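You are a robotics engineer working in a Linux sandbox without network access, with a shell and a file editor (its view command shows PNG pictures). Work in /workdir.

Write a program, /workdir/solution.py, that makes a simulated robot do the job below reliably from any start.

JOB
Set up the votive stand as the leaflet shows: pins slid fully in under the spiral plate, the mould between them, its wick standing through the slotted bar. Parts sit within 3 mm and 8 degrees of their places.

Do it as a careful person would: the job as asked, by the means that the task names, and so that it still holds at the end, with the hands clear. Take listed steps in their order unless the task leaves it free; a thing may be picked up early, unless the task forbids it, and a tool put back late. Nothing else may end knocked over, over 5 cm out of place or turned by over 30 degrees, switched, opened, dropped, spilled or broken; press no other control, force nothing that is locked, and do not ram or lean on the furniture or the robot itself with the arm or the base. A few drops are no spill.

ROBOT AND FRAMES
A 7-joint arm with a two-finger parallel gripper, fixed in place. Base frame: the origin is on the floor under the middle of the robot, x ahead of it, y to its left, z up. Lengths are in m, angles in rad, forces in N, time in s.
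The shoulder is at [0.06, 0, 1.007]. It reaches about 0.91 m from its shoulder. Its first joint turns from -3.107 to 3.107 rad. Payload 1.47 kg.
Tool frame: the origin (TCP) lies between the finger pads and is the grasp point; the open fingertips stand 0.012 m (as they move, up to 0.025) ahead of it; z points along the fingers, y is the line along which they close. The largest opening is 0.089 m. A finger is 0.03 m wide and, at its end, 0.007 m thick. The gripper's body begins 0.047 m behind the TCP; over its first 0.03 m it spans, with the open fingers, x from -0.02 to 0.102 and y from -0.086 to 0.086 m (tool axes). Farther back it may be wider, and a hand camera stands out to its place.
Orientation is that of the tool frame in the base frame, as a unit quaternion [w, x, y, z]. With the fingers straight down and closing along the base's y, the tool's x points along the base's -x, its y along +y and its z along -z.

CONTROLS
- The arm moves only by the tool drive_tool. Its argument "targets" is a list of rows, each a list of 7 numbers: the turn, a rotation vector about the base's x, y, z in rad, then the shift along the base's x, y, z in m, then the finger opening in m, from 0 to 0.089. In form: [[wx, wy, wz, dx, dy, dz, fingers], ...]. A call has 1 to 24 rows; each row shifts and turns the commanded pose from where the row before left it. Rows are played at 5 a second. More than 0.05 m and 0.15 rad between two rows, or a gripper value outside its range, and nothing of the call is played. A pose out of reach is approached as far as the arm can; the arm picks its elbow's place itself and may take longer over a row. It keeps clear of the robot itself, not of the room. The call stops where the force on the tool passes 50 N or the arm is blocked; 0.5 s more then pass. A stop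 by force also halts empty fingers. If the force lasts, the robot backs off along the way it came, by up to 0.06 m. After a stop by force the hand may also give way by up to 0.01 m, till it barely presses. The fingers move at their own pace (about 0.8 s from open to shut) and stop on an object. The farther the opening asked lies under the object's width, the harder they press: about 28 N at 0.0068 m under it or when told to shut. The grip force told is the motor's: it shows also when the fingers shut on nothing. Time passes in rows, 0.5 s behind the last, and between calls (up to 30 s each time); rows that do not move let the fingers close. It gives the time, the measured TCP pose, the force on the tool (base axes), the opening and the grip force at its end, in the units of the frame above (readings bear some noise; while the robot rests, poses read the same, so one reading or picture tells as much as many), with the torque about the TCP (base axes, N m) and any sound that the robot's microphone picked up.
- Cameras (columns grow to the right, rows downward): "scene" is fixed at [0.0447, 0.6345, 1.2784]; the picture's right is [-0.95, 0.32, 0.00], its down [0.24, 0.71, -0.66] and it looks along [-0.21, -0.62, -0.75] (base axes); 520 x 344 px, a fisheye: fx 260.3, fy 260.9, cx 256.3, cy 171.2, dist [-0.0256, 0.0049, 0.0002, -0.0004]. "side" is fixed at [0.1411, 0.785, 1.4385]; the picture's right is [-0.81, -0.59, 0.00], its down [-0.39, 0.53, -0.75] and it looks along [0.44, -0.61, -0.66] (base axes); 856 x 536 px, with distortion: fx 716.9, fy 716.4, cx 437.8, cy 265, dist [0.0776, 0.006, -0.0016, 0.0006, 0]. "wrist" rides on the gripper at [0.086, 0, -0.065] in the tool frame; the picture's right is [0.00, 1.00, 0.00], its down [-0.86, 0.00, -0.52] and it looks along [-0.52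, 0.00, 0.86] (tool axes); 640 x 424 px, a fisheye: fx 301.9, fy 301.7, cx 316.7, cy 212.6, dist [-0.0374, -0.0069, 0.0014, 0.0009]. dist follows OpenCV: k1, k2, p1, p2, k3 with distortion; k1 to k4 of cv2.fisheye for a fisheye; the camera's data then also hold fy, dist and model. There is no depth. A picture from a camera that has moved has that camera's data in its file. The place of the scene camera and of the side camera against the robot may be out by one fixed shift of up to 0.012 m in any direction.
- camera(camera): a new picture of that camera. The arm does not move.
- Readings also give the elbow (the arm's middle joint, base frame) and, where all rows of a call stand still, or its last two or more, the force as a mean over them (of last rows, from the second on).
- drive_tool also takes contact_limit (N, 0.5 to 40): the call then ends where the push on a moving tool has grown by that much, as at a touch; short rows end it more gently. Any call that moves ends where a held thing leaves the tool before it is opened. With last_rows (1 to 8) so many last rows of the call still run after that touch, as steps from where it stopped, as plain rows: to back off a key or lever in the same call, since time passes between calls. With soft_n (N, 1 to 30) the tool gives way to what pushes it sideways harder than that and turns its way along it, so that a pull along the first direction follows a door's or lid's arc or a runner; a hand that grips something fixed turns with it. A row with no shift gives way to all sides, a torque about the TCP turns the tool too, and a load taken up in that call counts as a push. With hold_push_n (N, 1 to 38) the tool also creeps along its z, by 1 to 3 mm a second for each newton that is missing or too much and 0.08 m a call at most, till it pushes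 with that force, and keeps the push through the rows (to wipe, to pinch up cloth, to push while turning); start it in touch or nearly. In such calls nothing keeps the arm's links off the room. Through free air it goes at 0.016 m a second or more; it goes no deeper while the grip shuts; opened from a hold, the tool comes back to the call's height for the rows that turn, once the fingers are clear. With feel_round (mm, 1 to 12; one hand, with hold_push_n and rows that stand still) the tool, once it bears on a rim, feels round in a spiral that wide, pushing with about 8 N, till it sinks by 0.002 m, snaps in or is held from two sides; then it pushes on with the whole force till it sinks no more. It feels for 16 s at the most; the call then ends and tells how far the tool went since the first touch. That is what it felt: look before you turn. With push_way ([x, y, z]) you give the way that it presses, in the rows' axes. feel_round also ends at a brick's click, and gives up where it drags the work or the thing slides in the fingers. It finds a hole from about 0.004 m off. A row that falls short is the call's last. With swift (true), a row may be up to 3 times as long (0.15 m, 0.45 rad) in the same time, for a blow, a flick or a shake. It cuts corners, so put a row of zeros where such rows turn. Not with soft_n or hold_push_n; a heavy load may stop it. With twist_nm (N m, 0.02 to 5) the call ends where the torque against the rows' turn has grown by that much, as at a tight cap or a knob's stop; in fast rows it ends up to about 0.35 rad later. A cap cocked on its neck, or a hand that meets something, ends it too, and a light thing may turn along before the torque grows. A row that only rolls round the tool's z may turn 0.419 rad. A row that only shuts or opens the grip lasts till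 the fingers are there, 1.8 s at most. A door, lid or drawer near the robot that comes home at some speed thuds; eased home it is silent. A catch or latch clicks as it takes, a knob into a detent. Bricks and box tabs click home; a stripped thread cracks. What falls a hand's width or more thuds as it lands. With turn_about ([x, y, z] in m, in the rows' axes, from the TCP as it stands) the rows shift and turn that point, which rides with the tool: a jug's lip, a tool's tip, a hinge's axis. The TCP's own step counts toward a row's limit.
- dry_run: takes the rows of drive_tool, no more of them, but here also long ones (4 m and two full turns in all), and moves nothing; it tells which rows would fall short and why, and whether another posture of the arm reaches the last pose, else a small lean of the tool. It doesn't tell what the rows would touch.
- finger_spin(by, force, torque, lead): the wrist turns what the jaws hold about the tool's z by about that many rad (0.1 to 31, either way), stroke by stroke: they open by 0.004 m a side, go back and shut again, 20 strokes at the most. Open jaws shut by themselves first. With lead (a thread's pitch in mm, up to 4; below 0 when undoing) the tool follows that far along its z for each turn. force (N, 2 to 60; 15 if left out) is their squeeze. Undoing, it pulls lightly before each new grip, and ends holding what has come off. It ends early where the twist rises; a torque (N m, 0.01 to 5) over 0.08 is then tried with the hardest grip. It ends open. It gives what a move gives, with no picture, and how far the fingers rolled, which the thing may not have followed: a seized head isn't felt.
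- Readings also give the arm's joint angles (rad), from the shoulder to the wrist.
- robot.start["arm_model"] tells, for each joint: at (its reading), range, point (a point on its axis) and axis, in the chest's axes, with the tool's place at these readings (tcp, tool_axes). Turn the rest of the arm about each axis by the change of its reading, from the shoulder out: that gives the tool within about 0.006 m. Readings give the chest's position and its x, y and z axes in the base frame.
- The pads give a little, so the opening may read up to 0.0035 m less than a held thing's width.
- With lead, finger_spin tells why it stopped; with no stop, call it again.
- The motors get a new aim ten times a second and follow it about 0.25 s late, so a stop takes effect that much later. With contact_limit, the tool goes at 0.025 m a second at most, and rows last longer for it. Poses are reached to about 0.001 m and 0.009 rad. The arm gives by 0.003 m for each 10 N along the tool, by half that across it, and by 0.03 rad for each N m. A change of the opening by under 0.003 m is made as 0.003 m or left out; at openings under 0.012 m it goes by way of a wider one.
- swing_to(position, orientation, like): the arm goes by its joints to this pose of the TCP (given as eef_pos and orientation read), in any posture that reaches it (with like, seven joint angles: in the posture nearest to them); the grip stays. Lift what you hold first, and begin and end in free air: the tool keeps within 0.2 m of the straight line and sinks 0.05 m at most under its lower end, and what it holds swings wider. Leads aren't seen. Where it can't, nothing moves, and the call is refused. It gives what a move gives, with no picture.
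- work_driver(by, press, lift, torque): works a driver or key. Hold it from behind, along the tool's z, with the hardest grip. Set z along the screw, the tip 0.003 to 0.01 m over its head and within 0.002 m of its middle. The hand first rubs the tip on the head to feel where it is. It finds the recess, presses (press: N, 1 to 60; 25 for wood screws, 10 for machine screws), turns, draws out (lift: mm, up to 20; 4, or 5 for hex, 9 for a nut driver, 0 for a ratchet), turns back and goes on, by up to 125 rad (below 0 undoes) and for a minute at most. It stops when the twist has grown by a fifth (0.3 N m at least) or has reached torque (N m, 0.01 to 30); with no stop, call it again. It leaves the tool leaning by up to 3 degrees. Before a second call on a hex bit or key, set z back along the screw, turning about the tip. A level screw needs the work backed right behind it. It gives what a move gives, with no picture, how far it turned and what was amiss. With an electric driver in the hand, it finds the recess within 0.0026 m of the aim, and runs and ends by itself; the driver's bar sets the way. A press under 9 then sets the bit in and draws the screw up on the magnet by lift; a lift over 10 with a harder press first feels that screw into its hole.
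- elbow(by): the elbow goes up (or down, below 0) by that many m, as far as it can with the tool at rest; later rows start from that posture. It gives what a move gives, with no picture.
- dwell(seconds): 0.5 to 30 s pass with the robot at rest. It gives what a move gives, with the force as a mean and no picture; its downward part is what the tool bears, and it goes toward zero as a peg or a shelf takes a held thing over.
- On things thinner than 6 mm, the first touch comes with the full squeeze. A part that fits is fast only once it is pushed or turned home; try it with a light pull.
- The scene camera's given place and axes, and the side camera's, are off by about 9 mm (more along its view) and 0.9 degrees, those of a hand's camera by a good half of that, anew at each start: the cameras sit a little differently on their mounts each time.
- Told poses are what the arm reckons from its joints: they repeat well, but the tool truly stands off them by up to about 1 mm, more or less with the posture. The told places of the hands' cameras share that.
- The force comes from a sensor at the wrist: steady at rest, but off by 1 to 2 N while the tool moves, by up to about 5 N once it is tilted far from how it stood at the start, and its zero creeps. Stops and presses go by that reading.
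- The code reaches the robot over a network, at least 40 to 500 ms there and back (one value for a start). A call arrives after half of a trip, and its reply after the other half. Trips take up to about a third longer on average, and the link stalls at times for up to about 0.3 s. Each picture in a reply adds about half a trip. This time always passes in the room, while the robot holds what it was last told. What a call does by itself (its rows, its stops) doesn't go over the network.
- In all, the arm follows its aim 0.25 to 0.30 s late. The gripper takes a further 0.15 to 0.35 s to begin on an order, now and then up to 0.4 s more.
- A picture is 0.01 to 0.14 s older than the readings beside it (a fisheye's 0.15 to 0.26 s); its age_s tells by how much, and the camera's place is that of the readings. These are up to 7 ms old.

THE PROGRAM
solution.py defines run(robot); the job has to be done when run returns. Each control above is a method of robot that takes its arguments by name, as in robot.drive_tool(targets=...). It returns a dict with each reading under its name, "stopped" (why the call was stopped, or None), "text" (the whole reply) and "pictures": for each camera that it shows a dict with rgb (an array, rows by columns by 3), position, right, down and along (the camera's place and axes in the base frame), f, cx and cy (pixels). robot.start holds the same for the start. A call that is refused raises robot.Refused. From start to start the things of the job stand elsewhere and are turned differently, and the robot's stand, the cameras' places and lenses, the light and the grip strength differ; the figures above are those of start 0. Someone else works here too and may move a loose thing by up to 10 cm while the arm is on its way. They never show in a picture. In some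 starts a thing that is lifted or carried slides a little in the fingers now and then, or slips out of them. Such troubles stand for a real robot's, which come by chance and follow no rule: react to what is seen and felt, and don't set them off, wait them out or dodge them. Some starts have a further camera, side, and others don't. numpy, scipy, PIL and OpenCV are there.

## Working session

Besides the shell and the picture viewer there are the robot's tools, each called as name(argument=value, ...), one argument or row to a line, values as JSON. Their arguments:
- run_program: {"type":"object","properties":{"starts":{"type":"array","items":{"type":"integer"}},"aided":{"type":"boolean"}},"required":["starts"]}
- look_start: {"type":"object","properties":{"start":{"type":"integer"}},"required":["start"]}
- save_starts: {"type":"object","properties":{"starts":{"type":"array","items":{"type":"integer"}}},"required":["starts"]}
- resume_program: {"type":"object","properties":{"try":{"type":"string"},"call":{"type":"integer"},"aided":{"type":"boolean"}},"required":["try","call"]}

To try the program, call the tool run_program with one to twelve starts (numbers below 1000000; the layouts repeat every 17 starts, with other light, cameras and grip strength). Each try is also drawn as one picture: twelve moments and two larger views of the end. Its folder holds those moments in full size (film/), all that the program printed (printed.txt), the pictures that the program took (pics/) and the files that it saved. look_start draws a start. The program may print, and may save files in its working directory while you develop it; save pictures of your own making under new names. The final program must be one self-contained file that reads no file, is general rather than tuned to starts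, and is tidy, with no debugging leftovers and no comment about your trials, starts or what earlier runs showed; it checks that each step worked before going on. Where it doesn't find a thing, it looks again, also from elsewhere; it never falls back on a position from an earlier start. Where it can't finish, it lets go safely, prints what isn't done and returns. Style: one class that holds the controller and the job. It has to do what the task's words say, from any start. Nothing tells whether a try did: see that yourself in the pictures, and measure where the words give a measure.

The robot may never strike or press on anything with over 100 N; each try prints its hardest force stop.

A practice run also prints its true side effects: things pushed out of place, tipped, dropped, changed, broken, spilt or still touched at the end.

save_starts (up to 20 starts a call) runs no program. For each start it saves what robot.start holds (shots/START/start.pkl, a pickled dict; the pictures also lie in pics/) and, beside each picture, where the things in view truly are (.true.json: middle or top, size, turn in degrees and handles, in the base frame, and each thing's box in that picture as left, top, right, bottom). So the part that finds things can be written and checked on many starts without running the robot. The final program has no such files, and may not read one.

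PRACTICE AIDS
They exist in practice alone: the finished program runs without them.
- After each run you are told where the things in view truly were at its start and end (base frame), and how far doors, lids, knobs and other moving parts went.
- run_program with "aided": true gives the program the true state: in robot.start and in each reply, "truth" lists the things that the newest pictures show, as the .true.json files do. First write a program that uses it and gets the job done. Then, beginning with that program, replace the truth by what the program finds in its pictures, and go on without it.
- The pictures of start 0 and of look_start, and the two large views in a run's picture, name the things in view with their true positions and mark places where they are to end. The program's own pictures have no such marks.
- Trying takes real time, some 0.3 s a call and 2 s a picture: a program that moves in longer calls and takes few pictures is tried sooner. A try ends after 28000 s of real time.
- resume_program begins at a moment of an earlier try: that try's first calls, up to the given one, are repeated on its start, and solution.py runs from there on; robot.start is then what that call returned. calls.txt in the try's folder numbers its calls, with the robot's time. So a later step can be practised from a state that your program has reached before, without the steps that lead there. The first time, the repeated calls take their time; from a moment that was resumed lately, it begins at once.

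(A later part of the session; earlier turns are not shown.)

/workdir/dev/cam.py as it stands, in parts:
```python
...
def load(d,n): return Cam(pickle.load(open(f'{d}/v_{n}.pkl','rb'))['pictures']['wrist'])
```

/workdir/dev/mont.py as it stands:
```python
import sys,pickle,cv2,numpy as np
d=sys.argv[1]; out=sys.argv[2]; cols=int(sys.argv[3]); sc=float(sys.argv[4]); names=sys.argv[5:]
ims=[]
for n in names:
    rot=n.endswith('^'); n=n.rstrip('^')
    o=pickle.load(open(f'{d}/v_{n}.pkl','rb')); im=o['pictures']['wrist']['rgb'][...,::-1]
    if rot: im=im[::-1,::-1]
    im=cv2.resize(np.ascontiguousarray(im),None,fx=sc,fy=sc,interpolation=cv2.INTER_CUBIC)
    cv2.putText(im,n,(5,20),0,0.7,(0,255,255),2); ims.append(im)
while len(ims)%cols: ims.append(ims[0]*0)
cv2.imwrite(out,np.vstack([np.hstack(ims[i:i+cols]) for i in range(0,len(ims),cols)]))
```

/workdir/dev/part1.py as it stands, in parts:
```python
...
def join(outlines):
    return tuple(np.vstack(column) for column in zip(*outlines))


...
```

```bash
cd /workdir; ls; ls dev runs; cat dev/part1.py
```

```text
dev
pics
runs
shots
solution.py
start0
dev:
cam.py
crop.py
ctl.py
fit0.py
mont.py
part1.py

runs:
002_start0
003_start14
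004_start14
005_start14
"""Sets up the votive stand: pins, spiral plate, mould, wick and slotted bar.

The hand camera is calibrated on the stand's base. Every part is then found by
fitting its outline to pictures, followed in the fingers, put down by touch and
checked in its place. Lengths are in mm and angles in degrees throughout; poses
are 4 x 4 matrices, and a part's origin is the middle of its underside.
"""
import itertools
from types import SimpleNamespace

import cv2
import numpy as np
from numpy.linalg import inv, norm
from scipy.spatial.transform import Rotation

BENCH = 720.0                       # nominal bench height, measured anew at the base
BASE_TOP, SLOT_FLOOR = 10.0, 4.0    # heights over the bench
SLOT_INNER, SLOT_OUTER, SLOT_WIDTH = 25.0, 56.0, 14.0
PIN_FOOT, PIN_HEIGHT, PIN_HOME = 13.0, 32.0, 31.8
PLATE_THICKNESS, TAB_ANGLE, TAB_RADIUS = 5.0, -15.5, 64.0
MOULD_HEIGHT, MOULD_FLOOR = 50.0, 4.0
WICK_HEIGHT = 78.0
BAR_REST = 12.0
CAMERA_SEAT = np.array([86.0, 0.0, -64.0])      # in the tool frame
CAMERA_AXIS = np.array([-0.517, 0.0, 0.856])
TURN_STEP = 0.5                     # the arm settles in steps of 1 mm and of this angle


# ---------------------------------------------------------------- geometry

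def frame(x=0.0, y=0.0, z=0.0, yaw=0.0):
    """A level pose."""
    return offset([x, y, z, 0.0, 0.0, yaw])


def offset(change):
    """The pose given by a shift and a rotation vector."""
    pose = np.eye(4)
    pose[:3, :3] = Rotation.from_rotvec(change[3:6], degrees=True).as_matrix()
    pose[:3, 3] = change[:3]
    return pose


def pitched(angle):
    """The tool pointing down, leant by an angle that raises its camera side."""
    return offset([0, 0, 0, 0, -angle, 0]) @ np.diag([1.0, -1.0, -1.0, 1.0])


def apply(pose, points):
    return np.asarray(points, float) @ pose[:3, :3].T + pose[:3, 3]


def unit(vectors):
    return vectors / np.maximum(norm(vectors, axis=-1, keepdims=True), 1e-9)


def wrap(angle, period=360.0):
    return (angle + period / 2) % period - period / 2


def bearing(vector):
    return np.degrees(np.arctan2(vector[1], vector[0]))


def yaw_of(pose):
    return bearing(pose[:, 0])


def lean_of(pose):
    return np.degrees(np.arccos(np.clip(pose[2, 2], -1, 1)))


def apart(a, b):
    """Level distance between two poses."""
    return norm(a[:2, 3] - b[:2, 3])


def turn_between(a, b):
    """The rotation vector, in base axes, that takes pose a to pose b."""
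    return Rotation.from_matrix(b[:3, :3] @ a[:3, :3].T).as_rotvec(degrees=True)


def box(low, high, yaw=0.0):
    """A box as (pose of its middle, half sizes)."""
    low, high = np.array(low, float), np.array(high, float)
    return frame(yaw=yaw) @ frame(*(low + high) / 2), np.abs(high - low) / 2


def drum(radius, bottom, top):
    """Four boxes that enclose a cylinder."""
    side = radius * np.tan(np.pi / 8)
    return [box((-radius, -side, bottom), (radius, side, top), yaw) for yaw in (0, 45, 90, 135)]


def placed(pose, boxes):
    return [(pose @ middle, half) for middle, half in boxes]


def corners(solid):
    return apply(solid[0], solid[1] * np.array(list(itertools.product((-1, 1), repeat=3))))


def hidden(eye, points, boxes):
    """Which points are screened from the eye by one of the boxes."""
    covered = np.zeros(points.shape[:-1], bool)
    for middle, half in boxes:
        start = (eye - middle[:3, 3]) @ middle[:3, :3]
        way = (points - eye) @ middle[:3, :3] + 1e-9
        a, b = (-half - start) / way, (half - start) / way
        enter, leave = np.minimum(a, b).max(-1), np.maximum(a, b).min(-1)
        covered |= (enter < leave) & (enter < 1) & (enter > 0)
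    return covered


def clearance(boxes, others):
    """The least gap between two sets of boxes, by separating axes."""
    a, b = np.array([m for m, _ in boxes])[:, None], np.array([m for m, _ in others])[None]
    half_a, half_b = np.array([h for _, h in boxes])[:, None], np.array([h for _, h in others])[None]
    a, b = np.broadcast_arrays(a, b)
    axes_a, axes_b = a[..., :3, :3].swapaxes(-1, -2), b[..., :3, :3].swapaxes(-1, -2)
    crossed = np.cross(axes_a[..., None, :], axes_b[..., None, :, :]).reshape(*a.shape[:2], 9, 3)
    axes = np.concatenate([axes_a, axes_b, unit(crossed)], -2)
    gaps = (np.abs(axes @ (a - b)[..., :3, 3:])
            - np.abs(axes @ a[..., :3, :3]) @ half_a[..., None]
            - np.abs(axes @ b[..., :3, :3]) @ half_b[..., None])
    return np.where(norm(axes, axis=-1) > 0.5, gaps[..., 0], -np.inf).max(-1).min()


def fingertip(opening):
    """How far the fingertips stand ahead of the TCP; they swing on 55 mm links."""
    return np.sqrt(55.0 ** 2 - (opening / 2 - 9.0) ** 2) - 30.0


def finger_boxes(opening):
    tip, pad = fingertip(opening), opening / 2
    sections = ((15, 7.5, tip - 18, tip), (15, 13, tip - 40, tip - 18),
                (18, 24, tip - 75, tip - 38), (18, 42, -100, tip - 52))
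    return [box((-x, side * pad, back), (x, side * (pad + y), front))
            for side in (1, -1) for x, y, back, front in sections]


def hand_boxes(opening):
    """Fingers, body, camera and the housing on the back of the gripper."""
    return finger_boxes(opening) + [
        box((-40, -55, -250), (40, 55, -62)), box((40, -18, -110), (104, 18, -47)),
        box((-70, -35, -170), (-30, 35, -90))]


# ---------------------------------------------------------------- the parts' shapes
# An outline is (points, tangents), run so that its colour lies to the left as the eye sees it.

def circle(radius, z, count=48, middle=(0.0, 0.0), first=0.0, last=360.0):
    angles = np.radians(np.linspace(first, last, count, endpoint=False))
    return np.c_[middle[0] + radius * np.cos(angles), middle[1] + radius * np.sin(angles),
                 np.full(count, float(z))]


def rectangle(x0, x1, width, z):
    return np.array([[x0, -width / 2, z], [x1, -width / 2, z], [x1, width / 2, z], [x0, width / 2, z]])


def trace(polygon, spacing):
    """Samples along a closed polygon that keep away from its corners."""
    points, tangents = [], []
    for a, b in zip(polygon, np.roll(polygon, -1, 0)):
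        count = max(1, int(norm(b - a) / spacing) - 1)
        points.append(a + (b - a) * np.arange(1, count + 1)[:, None] / (count + 1))
        tangents.append(np.tile(unit(b - a), (count, 1)))
    return np.vstack(points), np.vstack(tangents)


def silhouette(vertices, eye, spacing):
    """The outline of a convex solid."""
    ahead = unit(vertices.mean(0) - eye)
    right = unit(np.cross(ahead, [0.31, 0.83, 0.47]))
    seen = (vertices - eye) @ np.array([right, np.cross(right, ahead), ahead]).T
    flat = (1000 * seen[:, :2] / seen[:, 2:]).astype(np.float32)
    return trace(vertices[cv2.convexHull(flat, returnPoints=False).ravel()], spacing)


def join(outlines):
    return tuple(np.vstack(column) for column in zip(*outlines))


def only(outline, keep):
    return outline[0][keep], outline[1][keep]


def spiral_slot(quarter):
    """One slot of the plate, clockwise: its middle runs from radius 32 to 46 within one radian."""
    angles = np.linspace(0, 1, 14)
    middle = (32 + 14 * angles)[:, None] * np.c_[np.cos(angles), np.sin(angles)]
    along = unit(np.gradient(middle, axis=0, edge_order=2))
    out = 4.7 * np.c_[along[:, 1], -along[:, 0]]
    heights = np.full((13, 1), PLATE_THICKNESS)
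    ends = [circle(4.7, PLATE_THICKNESS, 6, middle[k], bearing(s * out[k]), bearing(s * out[k]) + 180)
            for k, s in ((-1, 1), (0, -1))]
    ring = np.vstack([np.c_[(middle + out)[:-1], heights], ends[0],
                      np.c_[(middle - out)[:0:-1], heights], ends[1]])
    return apply(frame(yaw=90 * quarter), ring[::-1])


BASE_SLOTS = join([trace(apply(frame(yaw=yaw), rectangle(SLOT_INNER, SLOT_OUTER, SLOT_WIDTH, BASE_TOP)), 2.0)
                   for yaw in (0, 90, 180, 270)])
PLATE_FACE = join([trace(ring, 4.0) for ring in
                   [circle(58, PLATE_THICKNESS, 80), circle(12, PLATE_THICKNESS, 24)[::-1]]
                   + [spiral_slot(quarter) for quarter in range(4)]])
TAB = box((52, -5, 0), (76, 5, 26), TAB_ANGLE)
FOOT = box((-6.5, -6.5, 0), (6.5, 6.5, 6))
SHAFT = drum(4.2, 6, PIN_HEIGHT)
BLADE = box((-6.5, -0.8, 3), (6.5, 0.8, WICK_HEIGHT))
BAR = box((-45, -8, 0), (45, 8, 7))


def base_outline(eye):
    return BASE_SLOTS


def pin_outline(eye):
    foot = silhouette(corners(FOOT), eye, 1.0)
    shaft = silhouette(np.vstack([circle(4, 6, 20), circle(4, 29, 20)]), eye, 1.5)
    on_foot = hidden(eye, eye + 2 * (shaft[0] - eye), [box((-5.7, -5.7, 0), (5.7, 5.7, 6))])
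    return join([only(foot, ~hidden(eye, foot[0], SHAFT)), only((shaft[0], -shaft[1]), on_foot)])


def plate_outline(eye):
    face = only(PLATE_FACE, ~hidden(eye, PLATE_FACE[0], [(TAB[0], TAB[1] + 1.5)]))
    tab = silhouette(corners(TAB), eye, 2.0)
    return join([face, only(tab, ~hidden(eye, eye + 2 * (tab[0] - eye), drum(59, -1, 6)))])


def mould_outline(eye):
    return silhouette(np.vstack([circle(26.8, 0.5), circle(26.8, MOULD_HEIGHT - 0.5)]), eye, 3.0)


def wick_outline(eye):
    blade = silhouette(corners((BLADE[0] @ frame(z=20), BLADE[1] - [0, 0, 20])), eye, 1.5)
    return only(blade, blade[0][:, 2] > 44)


def bar_outline(eye):
    return join([silhouette(corners(BAR), eye, 2.0), trace(rectangle(-8, 8, 3, 7)[::-1], 1.5)])


# hue: the picture channel in which the part stands out; period: the turn after which it looks the
# same; width: between the pads; gape: the opening to approach it with.
PARTS = {
    "base": SimpleNamespace(outline=base_outline, hue="dark", period=90,
                            solid=drum(64, 0, BASE_TOP) + drum(12, 0, 15)),
    "pin": SimpleNamespace(outline=pin_outline, hue="dark", period=90, height=PIN_HEIGHT,
                           solid=[FOOT, box((-4, -4, 0), (4, 4, PIN_HEIGHT))], width=8.0, gape=22.0),
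    "plate": SimpleNamespace(outline=plate_outline, hue="orange", period=360, height=26.0,
                             solid=drum(58, 0, PLATE_THICKNESS) + [TAB], width=10.0, gape=26.0),
    "mould": SimpleNamespace(outline=mould_outline, hue="pink", period=0, height=MOULD_HEIGHT,
                             solid=drum(27, 0, MOULD_HEIGHT), width=54.0, gape=70.0),
    "wick": SimpleNamespace(outline=wick_outline, hue="orange", period=180, height=WICK_HEIGHT,
                            solid=[box((-9, -9, 0), (9, 9, 3)), BLADE], width=1.6, gape=20.0),
    "bar": SimpleNamespace(outline=bar_outline, hue="blue", period=180, height=7.0,
                           solid=[BAR], width=16.0, gape=28.0),
}


# ---------------------------------------------------------------- pictures

def make_view(picture, tool, opening, mount):
    """A picture of the hand camera, balanced on the grey bench and split into hues."""
    rgb = cv2.GaussianBlur(picture["rgb"].astype(np.float32), (0, 0), 0.6)
    sample = rgb[20:-60:4, 70:-70:4].reshape(-1, 3) + 1
    sample = sample[sample.sum(1) > np.percentile(sample.sum(1), 40)]
    tints = sample / sample.mean(1, keepdims=True)
    grey = np.ones(3)
    for spread in (0.25, 0.12, 0.06):
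        misfit = np.abs(tints - grey).max(1)
        bench = misfit <= max(spread, np.percentile(misfit, 10))
        grey = np.median(tints[bench], 0)
    red, green, blue = cv2.split(rgb / (grey * np.median(sample[bench].mean(1))).astype(np.float32))
    told = np.eye(4)
    told[:3, :3] = Rotation.from_matrix(
        np.array([picture["right"], picture["down"], picture["along"]]).T).as_matrix()
    told[:3, 3] = 1000 * np.array(picture["position"])
    return SimpleNamespace(
        hues={"dark": -(red + green + blue) / 3, "orange": red - blue, "blue": blue - red,
              "pink": red + blue - 2 * green, "green": 2 * green - red - blue},
        told=told, pose=told @ mount, tool=tool, fingers=placed(tool, finger_boxes(opening)),
        focal=np.array([picture["f"], picture["fy"]]), centre=np.array([picture["cx"], picture["cy"]]),
        lens=np.array(picture["dist"]), size=np.array(rgb.shape[1::-1]))


def project(view, points, pose=None):
    """Pixels of base-frame points in the fisheye picture."""
    pose = view.pose if pose is None else pose
    local = (points - pose[:3, 3]) @ pose[:3, :3]
    angle = np.arctan2(norm(local[..., :2], axis=-1), local[..., 2])[..., None]
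    bent = angle * np.polyval([*view.lens[3::-1], 1.0], np.minimum(angle, 1.3) ** 2)
    return unit(local[..., :2]) * bent * view.focal + view.centre


def shown(view, points, screens=()):
    """Which points lie in the picture and are covered by neither the fingers nor the screens."""
    pixels = project(view, points)
    inside = ((pixels > 5) & (pixels < view.size - [5, 28])).all(-1)
    inside &= norm(pixels - view.centre, axis=-1) < view.focal[0]
    grown = [(middle, half + 0.7) for middle, half in [*view.fingers, *screens]]
    return inside & ~hidden(view.pose[:3, 3], points, grown)


def lookup(image, pixels):
    flat = pixels.reshape(len(pixels), -1, 2).astype(np.float32)
    return cv2.remap(image, flat, None, cv2.INTER_CUBIC).reshape(pixels.shape[:-1])


def visible_outline(view, name, pose, screens):
    """The visible outline of a part in its own frame, with its pixels and their outward normals."""
    outline = PARTS[name].outline(apply(inv(pose), view.pose[:3, 3]))
    points, tangents = only(outline, shown(view, apply(pose, outline[0]), screens))
    pixels = project(view, apply(pose, points))
    along = unit(project(view, apply(pose, points + 0.1 * tangents)) - pixels)
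    return points, pixels, np.c_[-along[:, 1], along[:, 0]]


def find_edges(view, name, pose, screens, reach):
    """For each outline point the edge next to it: (points, edge pixels, normals), and how many were tried."""
    points, pixels, normals = visible_outline(view, name, pose, screens)
    if not len(points):
        return (points, pixels, normals), 0
    steps = np.arange(-reach - 1.0, reach + 1.1, 0.5)
    across = pixels[:, None] + steps[None, :, None] * normals[:, None]
    along = np.c_[normals[:, 1], -normals[:, 0]][:, None]
    profile = sum(lookup(view.hues[PARTS[name].hue], across + k * along) for k in (-1, 0, 1)) / 3
    fall = profile[:, :-2] - profile[:, 2:]
    before, peak, after = fall[:, :-2], fall[:, 1:-1], fall[:, 2:]
    worth = np.where((peak >= before) & (peak > after) & (peak > 0.015), peak, 0)
    best = np.arange(len(points)), np.argmax(worth * np.exp(-(steps[2:-2] / reach) ** 2), 1)
    bend = np.minimum(before[best] - 2 * peak[best] + after[best], -1e-6)
    shift = steps[2:-2][best[1]] + 0.25 * (before[best] - after[best]) / bend
    found = worth[best] > 0
    return (points[found], (pixels + shift[:, None] * normals)[found], normals[found]), len(points)


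def edge_errors(view, edges, pose, camera=None):
    points, pixels, normals = edges
    return ((project(view, apply(pose, points), camera) - pixels) * normals).sum(1)


def solve(errors, values, spread, scale):
    """Robust least squares on pixel errors; the values are expected near zero, within their spread."""
    values, spread = np.array(values, float), np.array(spread, float)
    free = np.flatnonzero(spread)
    for _ in range(3):
        now = errors(values)
        slopes = np.stack([(errors(values + step) - now) / 0.01
                           for step in 0.01 * np.eye(len(values))[free]], 1)
        weights = 2.0 / (1 + (now / scale) ** 2)
        values[free] -= np.linalg.solve(
            slopes.T @ (weights[:, None] * slopes) + np.diag(spread[free] ** -2),
            slopes.T @ (weights * now) + values[free] / spread[free] ** 2)
    return values


def refine(views, name, pose, spread, screens=(), axes=None, reaches=(4, 2, 1.5)):
    """Fits a part's pose to the edges in some views.

    spread tells how far it may shift along and turn about the given axes (its own by default).
    Returns the pose and the share of the outline that the pictures bear out.
    """
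    axes = pose if axes is None else axes
    local = inv(axes) @ pose
    values = np.zeros(7)

    def errors(v):
        moved = axes @ offset(v) @ local
        return np.concatenate([edge_errors(view, edges, moved) + v[6] for view, edges in zip(views, found)])

    for reach in reaches:
        found, tried = zip(*[find_edges(view, name, axes @ offset(values) @ local, screens, reach)
                             for view in views])
        values = solve(errors, values, [*spread, 0.2], reach / 3)
    return axes @ offset(values) @ local, np.sum(np.abs(errors(values)) < 0.8) / max(sum(tried), 12)


def search(views, name, poses, radius, step, screens=()):
    """The best of some poses, each tried on a level grid of shifts."""
    ticks = np.arange(-radius, radius + step / 2, step)
    shifts = np.stack(np.meshgrid(ticks, ticks, [0.0]), -1).reshape(-1, 3)
    scores, counts = np.zeros((len(poses), len(shifts))), np.zeros((len(poses), 1))
    for view in views:
        blur = max(0.7, 0.5 * step * view.focal[0] / norm(view.pose[:3, 3] - poses[0][:3, 3]))
        smooth = cv2.GaussianBlur(view.hues[PARTS[name].hue], (0, 0), blur)
        slopes = [cv2.Sobel(smooth, -1, *order) * blur / 8 for order in ((1, 0), (0, 1))]
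        for k, pose in enumerate(poses):
            points, _, normals = visible_outline(view, name, pose, screens)
            stride = len(points) // 70 + 1
            points, normals = points[::stride], normals[::stride]
            if len(points):
                pixels = project(view, apply(pose, points)[:, None] + shifts)
                fall = -sum(lookup(slopes[i], pixels) * normals[:, i:i + 1] for i in (0, 1))
                scores[k] += np.tanh(fall / 0.06).sum(0)
                counts[k] += len(points)
    scores /= np.maximum(counts, 12)
    k, s = np.unravel_index(np.argmax(scores), scores.shape)
    return frame(*shifts[s]) @ poses[k], scores[k, s]


def bench_map(view, z, screens):
    """The plane at height z seen from above in 2 mm cells: its points, its hues and what is seen of it."""
    points = np.stack(np.meshgrid(np.arange(280.0, 940, 2), np.arange(-320.0, 720, 2), [z]), -1)[:, :, 0]
    pixels = project(view, points)
    hues = {name: lookup(image, pixels) for name, image in view.hues.items()}
    return points, hues, shown(view, points, screens)


def blobs(points, mask, smallest, largest):
    """Middles and long directions of the patches whose area lies between two bounds."""
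    count, labels, stats, _ = cv2.connectedComponentsWithStats(mask.astype(np.uint8))
    for k in range(1, count):
        if smallest <= 4 * stats[k, cv2.CC_STAT_AREA] <= largest:
            (x, y), sides, angle = cv2.minAreaRect(points[labels == k][:, :2].astype(np.float32))
            yield frame(x, y, yaw=angle + (90 if sides[0] < sides[1] else 0))


def candidates(name, chart):
    """Places on a bench map where the colours suggest a part."""
    points, hues, seen = chart
    light = np.maximum(-hues["dark"], 0.15)
    if name == "pin":
        around = cv2.medianBlur(np.clip(light * 128, 0, 255).astype(np.uint8), 25) / 128
        mask = (light < 0.62 * around) & (np.abs(hues["orange"]) < 0.08) & (hues["green"] < 0.05)
        return list(blobs(points, cv2.dilate((mask & seen).astype(np.uint8), np.ones((3, 3))), 120, 1100))
    hue, level, smallest, largest = {
        "base": ("green", 0.1, 5000, 20000), "plate": ("orange", 0.5, 4000, 16000),
        "mould": ("pink", 0.25, 1200, 9000), "wick": ("orange", 0.4, 150, 5000),
        "bar": ("blue", 0.25, 500, 4000)}[name]
    mask = (hues[hue] > level * light) & (light > 0.2) & seen
    return list(blobs(points, mask, smallest, largest))


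def locate(views, name, guess, radius, screens=()):
    """Looks for an upright part at any yaw near a guess; returns its pose and the outline's support."""
    period = PARTS[name].period
    yaws = {0: [0], 90: range(0, 90, 6), 180: range(0, 180, 20), 360: range(0, 360, 6)}[period]
    if name == "bar":
        yaws = range(-12, 13, 3)
    pose, _ = search(views, name, [guess @ frame(yaw=yaw) for yaw in yaws], radius, max(2, radius / 7), screens)
    return refine(views, name, pose, [5, 5, 0, 0, 0, 15 if period else 0], screens)


def find_leaflet(views, base):
    """The leaning sheet behind the base, as a box: where its print coincides in two views."""
    prints = [cv2.GaussianBlur(v.hues["dark"], (0, 0), 1.5) - cv2.GaussianBlur(v.hues["dark"], (0, 0), 5)
              for v in views]
    across = np.arange(-400.0, 400, 4)
    sheet = np.stack(np.meshgrid([0.0], across, np.arange(20.0, 150, 4), indexing="ij"), -1)[0]
    best = (0.0, None)
    for yaw, behind in itertools.product(range(-12, 13, 3), range(80, 220, 4)):
        pose = frame(base[0, 3] + behind, base[1, 3], base[2, 3], yaw) @ offset([0, 0, 0, 0, 30, 0])
        points = apply(pose, sheet)
        a, b = (np.tanh(lookup(image, project(view, points)) / 0.05) for image, view in zip(prints, views))
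        sums = np.convolve((a * b).mean(1) - 0.02, np.ones(100) / 100, "same")
        if sums.max() > best[0]:
            best = (sums.max(), pose @ frame(y=across[np.argmax(sums)]))
    return placed(best[1], [box((-2, -218, 0), (90, 218, 300))]) if best[0] > 0.03 else []
```

```bash
cd /workdir; cat dev/ctl.py; cat /tmp/t.py; cat solution.py | head -80
```

```text
import numpy as np, pickle
from scipy.spatial.transform import Rotation as Rot
def Rz(a): return Rot.from_rotvec([0,0,a]).as_matrix()
def Ry(a): return Rot.from_rotvec([0,a,0]).as_matrix()
def Rx(a): return Rot.from_rotvec([a,0,0]).as_matrix()
def q2R(q): return Rot.from_quat([q[1],q[2],q[3],q[0]]).as_matrix()
def ori(psi,th): return Rz(np.radians(psi))@Ry(-np.radians(th))@np.diag([1.,-1,-1])
class C:
    def __init__(s,robot):
        s.r=robot; s.last=robot.start; s.g=0.089; s.psi=180.; s.th=0.
    @property
    def p(s): return np.array(s.last['eef_pos'])
    @property
    def R(s): return q2R(s.last['orientation'])
    def move(s,p=None,psi=None,th=None,g=None,step=0.04,quiet=False,**kw):
        p=s.p if p is None else np.array(p,float)
        psi=s.psi if psi is None else psi; th=s.th if th is None else th
        if g is not None: s.g=g
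        d=p-s.p
        n=int(max(1,np.ceil(np.linalg.norm(d)/step),np.ceil(np.radians(np.hypot(psi-s.psi,th-s.th))/0.13)))
        R=s.R; rows=[]
        for i in range(1,n+1):
            Rn=ori(s.psi+(psi-s.psi)*i/n,s.th+(th-s.th)*i/n)
            rows.append([float(x) for x in [*Rot.from_matrix(Rn@R.T).as_rotvec(),*(d/n),s.g]]); R=Rn
        while rows:
            s.last=s.r.drive_tool(targets=rows[:24],**kw); rows=rows[24:]
        s.psi=psi; s.th=th
        e=s.p-p; er=Rot.from_matrix(s.R@ori(psi,th).T).as_rotvec()
        if not quiet: print('move',np.round(p,4),psi,th,'err',np.round(e*1e3,1),np.round(np.degrees(er),2),s.last['stopped'],s.last['time'],s.last['ft_force'],s.last['grip_width'])
        if np.linalg.norm(e)>0.004: print(s.last['text'])
        return s.last
    def snap(s,name):
        s.last=s.r.dwell(seconds=0.5)
        o=s.r.camera(camera='wrist'); o['read']={k:v for k,v in s.last.items() if k!='pictures'}
        pickle.dump(o,open(f'v_{name}.pkl','wb'))
        return o
    def look(s,name,target,dist,psi,th,g=None):
        R=ori(psi,th)
        al=R@np.array([-0.516,0,0.857])
        cam=np.array(target)-dist*al
        p=cam-R@np.array([0.086,0,-0.065])
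        s.move(p,psi,th,g); return s.snap(name)
import sys,pickle,time; sys.path.insert(0,'/workdir/dev')
from part1 import *
from ctl import q2R
he=pickle.load(open('/tmp/he14.pkl','rb')); mount=offset([*(1000*he[f'he{k}'] for k in range(3)),*(np.degrees(he[f'he{k}']) for k in range(3,6))])
def V(n):
    o=pickle.load(open(f'/workdir/runs/003_start14/v_{n}.pkl','rb')); r=o['read']; T=np.eye(4); T[:3,:3]=q2R(r['orientation']); T[:3,3]=1000*np.array(r['eef_pos'])
    return make_view(o['pictures']['wrist'],T,r['grip_width']*1000,mount)
vs=[V('over0t'),V('over90')]
t=time.time(); L=find_leaflet([V('over0t'),V('base_0_31_22')],frame(587,150,719)); print(L,time.time()-t)
Z={'base':(729,719),'pin':(724,719),'plate':(724,719),'mould':(745,719),'wick':(730,723),'bar':(738,731)}
for name in Z:
  t=time.time()
  for g in candidates(name,bench_map(vs[0],Z[name][0],L)):
    p,q=locate(vs,name,frame(z=Z[name][1])@g,{'wick':28,'pin':6}.get(name,10),L)
    print(name,np.round(g[:2,3]),np.round(p[:3,3],1),round(yaw_of(p),1),round(q,2),round(time.time()-t,2))
import numpy as np, pickle
from scipy.spatial.transform import Rotation as Rot
def Rz(a): return Rot.from_rotvec([0,0,a]).as_matrix()
def Ry(a): return Rot.from_rotvec([0,a,0]).as_matrix()
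def Rx(a): return Rot.from_rotvec([a,0,0]).as_matrix()
def q2R(q): return Rot.from_quat([q[1],q[2],q[3],q[0]]).as_matrix()
def ori(psi,th): return Rz(np.radians(psi))@Ry(-np.radians(th))@np.diag([1.,-1,-1])
class C:
    def __init__(s,robot):
        s.r=robot; s.last=robot.start; s.g=0.089; s.psi=180.; s.th=0.
    @property
    def p(s): return np.array(s.last['eef_pos'])
    @property
    def R(s): return q2R(s.last['orientation'])
    def move(s,p=None,psi=None,th=None,g=None,step=0.04,quiet=False,**kw):
        p=s.p if p is None else np.array(p,float)
        psi=s.psi if psi is None else psi; th=s.th if th is None else th
        if g is not None: s.g=g
        d=p-s.p
        n=int(max(1,np.ceil(np.linalg.norm(d)/step),np.ceil(np.radians(np.hypot(psi-s.psi,th-s.th))/0.13)))
        R=s.R; rows=[]
        for i in range(1,n+1):
            Rn=ori(s.psi+(psi-s.psi)*i/n,s.th+(th-s.th)*i/n)
            rows.append([float(x) for x in [*Rot.from_matrix(Rn@R.T).as_rotvec(),*(d/n),s.g]]); R=Rn
        while rows:
            s.last=s.r.drive_tool(targets=rows[:24],**kw); rows=rows[24:]
        s.psi=psi; s.th=th
        e=s.p-p; er=Rot.from_matrix(s.R@ori(psi,th).T).as_rotvec()
        if not quiet: print('move',np.round(p,4),psi,th,'err',np.round(e*1e3,1),np.round(np.degrees(er),2),s.last['stopped'],s.last['time'],s.last['ft_force'],s.last['grip_width'])
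        if np.linalg.norm(e)>0.004: print(s.last['text'])
        return s.last
    def snap(s,name):
        s.last=s.r.dwell(seconds=0.5)
        o=s.r.camera(camera='wrist'); o['read']={k:v for k,v in s.last.items() if k!='pictures'}
        pickle.dump(o,open(f'v_{name}.pkl','wb'))
        return o
    def look(s,name,target,dist,psi,th,g=None):
        R=ori(psi,th)
        al=R@np.array([-0.516,0,0.857])
        cam=np.array(target)-dist*al
        p=cam-R@np.array([0.086,0,-0.065])
        s.move(p,psi,th,g); return s.snap(name)
def run(robot):
    c=C(robot)
    c.move([0.52,0.10,0.90],90,0,0.02); c.move([0.55,0.10,0.80],10,0)
    p0=c.p; R0=c.R; cmd=np.zeros(6); out=[]
    def go(rows,**kw):
        nonlocal cmd
        c.last=robot.drive_tool(targets=[[*map(float,r),c.g] for r in rows],**kw); cmd=cmd+np.sum(rows,0)
        out.append(np.r_[cmd[3:],c.p-p0])
    def show(t):
        a=np.array(out)*1e3; print(t)
        for k in range(3): print('  c'+'xyz'[k],' '.join(f'{v:5.1f}' for v in a[:,k])) if np.ptp(a[:,k])>0 else 0; print('  g'+'xyz'[k],' '.join(f'{v:5.1f}' for v in a[:,3+k]))
        out.clear()
    def v(x,y,z): return np.array([0,0,0,x,y,z])*1e-3
    for i in range(10): go([v(0,.35,0)])
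    for i in range(10): go([v(0,-.35,0)])
    show('y steps')
    for i in range(10): go([v(0,.2,1)]); 
    for i in range(10): go([v(0,-.2,-1)]); 
    show('y fine with z')
    for i in range(16): go([v(0,.15,3),v(0,0,0),v(0,0,-3)]); 
    show('y fine with z bump')
    for i in range(12): go([v(0,.15,-1)],contact_limit=5); 
    show('contact')
    for i in range(12): go([v(0,.15,1)],soft_n=10); 
    show('soft')
    q=c.last['orientation']; b=c.p
    for i in range(8):
        try:
            t=b+[0,0.00015*i,0.0]
            c.last=robot.swing_to(position=t.tolist(),orientation=q,like=c.last['joint angles']); out.append(np.r_[t-p0,c.p-p0])
        except robot.Refused as e: print(e)
    print(c.last['text'])
    show('swing')
    for i in range(6):
        t=b+[0,0.00015*i,0.0]
        go([v(0,0,10)]); out.pop()
        c.last=robot.swing_to(position=t.tolist(),orientation=q,like=c.last['joint angles']); out.append(np.r_[t-p0,c.p-p0])
        go([v(0,0,-1)]*3)
```

View /workdir/start0/pics/000_side.png

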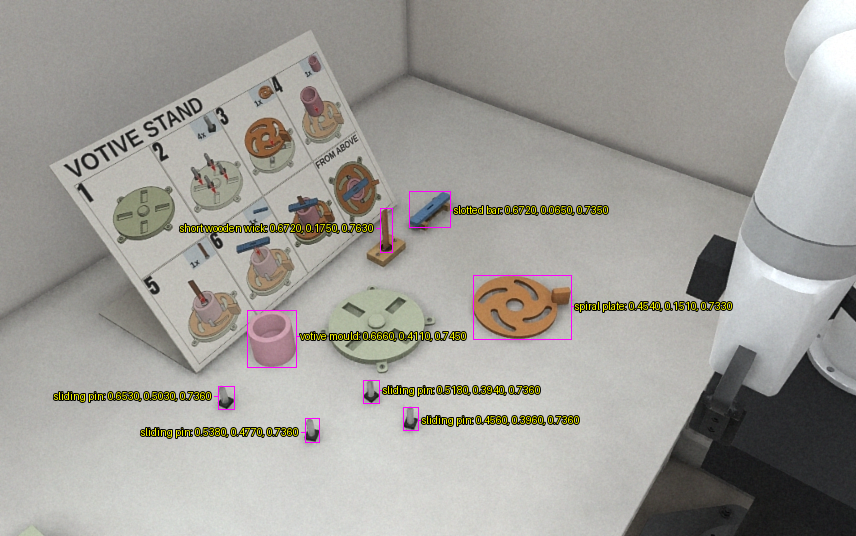

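```bash
cd /workdir; ls runs/003_start14 | head -60; ls shots/0 shots/0/pics; python3 - <<'E'
import json,glob,pickle,numpy as np
for s in range(17):
    things={}
    for f in sorted(glob.glob(f'shots/{s}/**/*.true.json',recursive=True)):
        d=json.load(open(f))
        if s==0 and 'side' in f: print(json.dumps(d)[:1500])
    st=pickle.load(open(f'shots/{s}/start.pkl','rb'))
    print(s,st['eef_pos'],st['joint angles'],list(st['pictures']))
print(st.keys()); print(st['arm_model'])
E
```

```text
calls.txt
film
film.png
pics
printed.txt
solution.py
v_bar_-170_-20_12.pkl
v_bar_-170_0_12.pkl
v_bar_-90_0_12.pkl
v_bar_-90_31_14.pkl
v_base_-120_0_19.pkl
v_base_-60_0_19.pkl
v_base_-90_31_21.pkl
v_base_0_0_18.pkl
v_base_0_31_15.pkl
v_base_0_31_22.pkl
v_base_120_0_18.pkl
v_base_170_0_15.pkl
v_base_170_31_17.pkl
v_base_60_0_18.pkl
v_base_90_31_17.pkl
v_g0.pkl
v_g16.pkl
v_g30.pkl
v_g54.pkl
v_g70.pkl
v_g8.pkl
v_g89.pkl
v_mould_110_0_14.pkl
v_mould_170_0_14.pkl
v_mould_30_15_15.pkl
v_mould_30_31_15.pkl
v_over0.pkl
v_over0t.pkl
v_over90.pkl
v_pin_-30_0_14.pkl
v_pin_150_0_14.pkl
v_pin_30_0_14.pkl
v_pin_90_0_14.pkl
v_pin_90_31_16.pkl
v_plate_-120_0_15.pkl
v_plate_-60_0_15.pkl
v_plate_0_0_15.pkl
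v_plate_0_31_15.pkl
v_plate_120_0_15.pkl
v_plate_150_31_15.pkl
v_plate_60_0_15.pkl
v_wick_-150_0_15.pkl
v_wick_-90_0_15.pkl
v_wick_150_0_15.pkl
v_wick_90_0_15.pkl
v_wick_90_31_17.pkl
shots/0:
pics
start.pkl

shots/0/pics:
000_scene.json
000_scene.png
000_scene.true.json
000_side.json
000_side.png
000_side.true.json
000_wrist.json
000_wrist.png
000_wrist.true.json
{"time_s": 0.0, "things": [{"name": "sliding pin", "centre": [0.518, 0.394, 0.736], "size": [0.013, 0.013, 0.032], "yaw": -93.0, "tilt": 0, "foot_top_z": [0.72, 0.752], "box": [363, 380, 379, 403]}, {"name": "sliding pin", "centre": [0.538, 0.477, 0.736], "size": [0.013, 0.013, 0.032], "yaw": -67.0, "tilt": 0, "foot_top_z": [0.72, 0.752], "box": [305, 418, 319, 442]}, {"name": "sliding pin", "centre": [0.456, 0.396, 0.736], "size": [0.013, 0.013, 0.032], "yaw": -72.0, "tilt": 0, "foot_top_z": [0.72, 0.752], "box": [403, 407, 418, 430]}, {"name": "sliding pin", "centre": [0.653, 0.503, 0.736], "size": [0.013, 0.013, 0.032], "yaw": -82.0, "tilt": 0, "foot_top_z": [0.72, 0.752], "box": [218, 386, 234, 409]}, {"name": "spiral plate", "centre": [0.454, 0.151, 0.733], "size": [0.133, 0.116, 0.026], "yaw": -120.0, "tilt": 0, "foot_top_z": [0.72, 0.746], "handles": [[0.412, 0.113, 0.737]], "box": [473, 275, 571, 339]}, {"name": "votive mould", "centre": [0.666, 0.411, 0.745], "size": [0.054, 0.054, 0.05], "yaw": 107.0, "tilt": 0, "foot_top_z": [0.72, 0.77], "box": [247, 310, 296, 367]}, {"name": "short wooden wick", "centre": [0.672, 0.175, 0.763], "size": [0.018, 0.018, 0.078], "yaw": -90.0, "tilt": 0, "foot_top_z": [0.724, 0.802], "box": [380, 208, 392, 252]}, {"name": "slotted bar", "centre": [0.672, 0.065, 0.735], "size": [0.09, 0.016, 0.007], "yaw": -90.0, "tilt": 0, "foot_top_z": [0.732, 0.739], "box": [409, 191,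 450, 227]}]}
0 [0.1582, 0.3486, 0.9735] [1.269, -0.365, 0.024, 2.384, 0.01, 1.124, -1.855] ['scene', 'wrist', 'side']
1 [0.4506, 0.2427, 1.0087] [0.553, -0.054, 0.002, 1.983, 0.002, 1.216, -2.588] ['scene', 'wrist', 'side']
2 [0.4215, 0.3279, 1.0441] [0.705, 0.03, 0.031, 1.785, -0.002, 1.326, -2.405] ['scene', 'wrist', 'side']
3 [0.1934, 0.4347, 0.9621] [1.265, -0.042, 0.007, 2.103, 0.0, 1.08, -1.869] ['scene', 'wrist', 'side']
4 [0.2831, 0.2621, 1.0205] [0.867, -0.456, -0.002, 2.323, -0.002, 1.276, -2.276] ['scene', 'wrist', 'side']
5 [0.4581, 0.0669, 1.0349] [1.604, -0.744, -1.063, 2.066, -0.635, 1.511, -2.417] ['scene', 'wrist', 'side']
6 [0.4565, -0.0763, 1.0282] [-1.689, -0.826, 1.08, 2.073, 0.705, 1.548, 2.335] ['scene', 'wrist', 'side']
7 [0.3117, 0.288, 1.0233] [0.846, -0.323, 0.005, 2.206, 0.002, 1.26, -2.29] ['scene', 'wrist', 'side']
8 [0.1513, 0.4188, 1.0016] [1.335, -0.159, 0.019, 2.112, 0.003, 1.187, -1.789] ['scene', 'wrist', 'side']
9 [0.4457, 0.1248, 1.0152] [1.623, -0.606, -1.054, 2.126, -0.529, 1.375, -2.374] ['scene', 'wrist', 'side']
10 [0.405, 0.2237, 1.0338] [0.85, -0.236, -0.246, 2.087, -0.059, 1.283, -2.515] ['scene', 'wrist', 'side']
11 [0.1829, 0.4958, 1.0423] [1.328, 0.108, 0.0, 1.695, 0.0, 1.339, -1.813] ['scene', 'wrist', 'side']
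12 [0.4617, -0.0284, 0.9577] [1.457, 1.084, -1.962, 2.204, 0.955, 1.566, 2.293] ['scene', 'wrist', 'side']
13 [0.4573, 0.0747, 1.018] [1.62, -0.752, -1.086, 2.108, -0.654, 1.468, -2.393] ['scene', 'wrist', 'side']
14 [0.3964, 0.3144, 1.0606] [0.71, -0.065, 0.04, 1.845, 0.002, 1.361, -2.393] ['scene', 'wrist', 'side']
15 [0.4275, 0.3203, 1.0017] [0.679, 0.038, 0.04, 1.895, -0.002, 1.208, -2.424] ['scene', 'wrist', 'side']
16 [0.4431, -0.1343, 1.0026] [-1.841, -0.836, 1.122, 2.128, 0.74, 1.491, 2.176] ['scene', 'wrist', 'side']
dict_keys(['stopped', 'text', 'time', 'eef_pos', 'orientation', 'ft_force', 'ft_torque', 'grip_width', 'gripper_force', 'joint angles', 'elbow', 'chest position', 'chest axes', 'pictures', 'arm_model'])
{'at': [-1.84167, -0.83619, 1.12312, 2.12738, 0.74002, 1.49138, 2.17573], 'range': [[-3.05433, 3.05433], [-2.02458, 2.05949], [-3.05433, 3.05433], [-0.05236, 3.15905], [-3.05433, 3.05433], [-1.65806, 3.10669], [-3.05433, 3.05433]], 'point': [[0.06, 0.0, 0.0], [0.06, 0.0, 0.0], [0.1182, 0.2095, 0.1964], [0.1597, 0.1822, 0.2133], [0.3992, -0.0729, 0.2426], [0.3992, -0.0729, 0.2426], [0.4426, -0.1351, 0.1455]], 'axis': [[0.0, 0.0, 1.0], [0.9635, -0.2675, 0.0], [0.1986, 0.7151, 0.6703], [0.5788, 0.4664, -0.669], [0.5666, -0.82, -0.0814], [0.8229, 0.5682, 0.0041], [0.0022, 0.004, -1.0]], 'slides': [False, False, False, False, False, False, False], 'tcp': [0.443, -0.1345, -0.0043], 'tool_axes': [[-1.0, 0.0005, -0.0022], [0.0005, 1.0, 0.004], [0.0022, 0.004, -1.0]]}
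```

```bash
cd /workdir; cat > dev/layouts.py <<'E'
import json,glob,pickle,numpy as np
def layout(s):
    things=[]
    for f in sorted(glob.glob(f'/workdir/shots/{s}/**/*.true.json',recursive=True)):
        for t in json.load(open(f))['things']:
            if not any(o['name']==t['name'] and np.allclose(o['centre'],t['centre'],atol=.003) for o in things): things.append(t)
    return things
if __name__=='__main__':
  for s in range(17):
    T=layout(s); out=[]
    for t in sorted(T,key=lambda t:t['name']):
        n={'sliding pin':'p','spiral plate':'PL','votive mould':'M','short wooden wick':'W','slotted bar':'B'}.get(t['name'],t['name'])
        out.append(f"{n}({t['centre'][0]*1000:.0f},{t['centre'][1]*1000:.0f},{t['yaw']:.0f})")
    print(s,' '.join(out))
E
python3 dev/layouts.py; python3 dev/mont.py runs/003_start14 /tmp/m.png 2 1 over0t base_0_31_22 over90 over0
```

```text
0 W(672,175,-90) p(518,394,-93) p(538,477,-67) p(456,396,-72) p(653,503,-82) B(672,65,-90) PL(454,151,-120) M(666,411,107)
1 W(672,175,-90) p(427,313,153) p(452,387,-90) p(563,411,-90) p(545,441,-73) B(672,65,-90) PL(452,193,-77) M(663,423,112) votive stand leaflet(819,311,-93)
2 W(672,125,-90) p(627,399,-56) p(509,401,-107) p(475,328,-112) p(641,434,-82) B(672,8,-88) PL(445,71,70) M(705,436,106)
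3 W(672,125,-90) p(619,373,-33) p(628,451,68) p(558,393,-125) p(435,325,162) B(672,15,-90) PL(419,153,149) M(720,425,102)
4 W(722,75,-90) p(503,308,-91) p(588,320,-121) p(657,304,-50) p(644,343,13) B(722,-35,-90) PL(464,58,-137) M(753,308,120)
5 W(722,175,-90) p(444,337,-125) p(531,413,-52) p(730,337,-49) p(622,435,-113) B(722,65,-90) PL(488,109,-139) M(739,446,91)
6 W(672,75,-90) p(454,274,-93) p(580,300,-74) p(470,316,-123) p(524,343,111) B(672,-35,-90) PL(440,60,-9) M(643,365,103) votive stand leaflet(805,88,-86)
7 W(672,175,-90) p(420,376,63) p(508,449,-72) p(504,395,-129) p(470,485,48) B(672,65,-90) PL(488,122,-74) M(677,447,156)
8 W(672,175,-90) p(436,345,-67) p(412,457,-106) p(552,436,-111) p(698,505,-116) B(672,65,-90) PL(459,128,-81) M(654,444,116)
9 W(722,75,-90) p(572,354,-104) p(516,380,-120) p(631,347,62) p(710,380,-47) B(722,-35,-90) PL(486,119,-81) M(817,350,-176)
10 W(722,125,-90) p(552,374,-63) p(535,425,-93) p(522,339,-90) p(664,387,-83) B(722,15,-90) PL(496,44,-85) M(708,474,8)
11 W(672,175,-90) p(471,295,-128) p(453,397,-150) p(514,415,-71) p(637,502,91) B(672,65,-90) PL(479,80,-80) M(663,408,9)
12 W(672,25,-90) p(614,248,-98) p(422,214,-115) p(660,290,-69) p(565,328,-100) B(672,-85,-90) PL(460,-65,25) M(647,356,83)
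13 W(722,75,-90) p(560,355,105) p(704,327,-82) p(532,254,-66) p(653,317,-81) B(722,-35,-90) PL(480,56,-103) M(706,404,81)
14 W(672,25,-90) p(465,269,-68) p(406,209,-178) p(437,225,-176) p(461,308,-60) B(672,-85,-90) PL(436,-34,108) M(659,286,82) weight pin(532,580,90)
15 W(722,175,-90) p(535,394,-66) p(503,424,-79) p(507,343,-57) p(619,411,70) B(722,65,-90) PL(502,140,-73) M(712,475,116)
16 W(672,25,-90) p(452,261,82) p(422,204,-171) p(688,262,-74) p(549,319,-94) B(672,-85,-90) PL(449,-24,-77) M(685,352,86)
```

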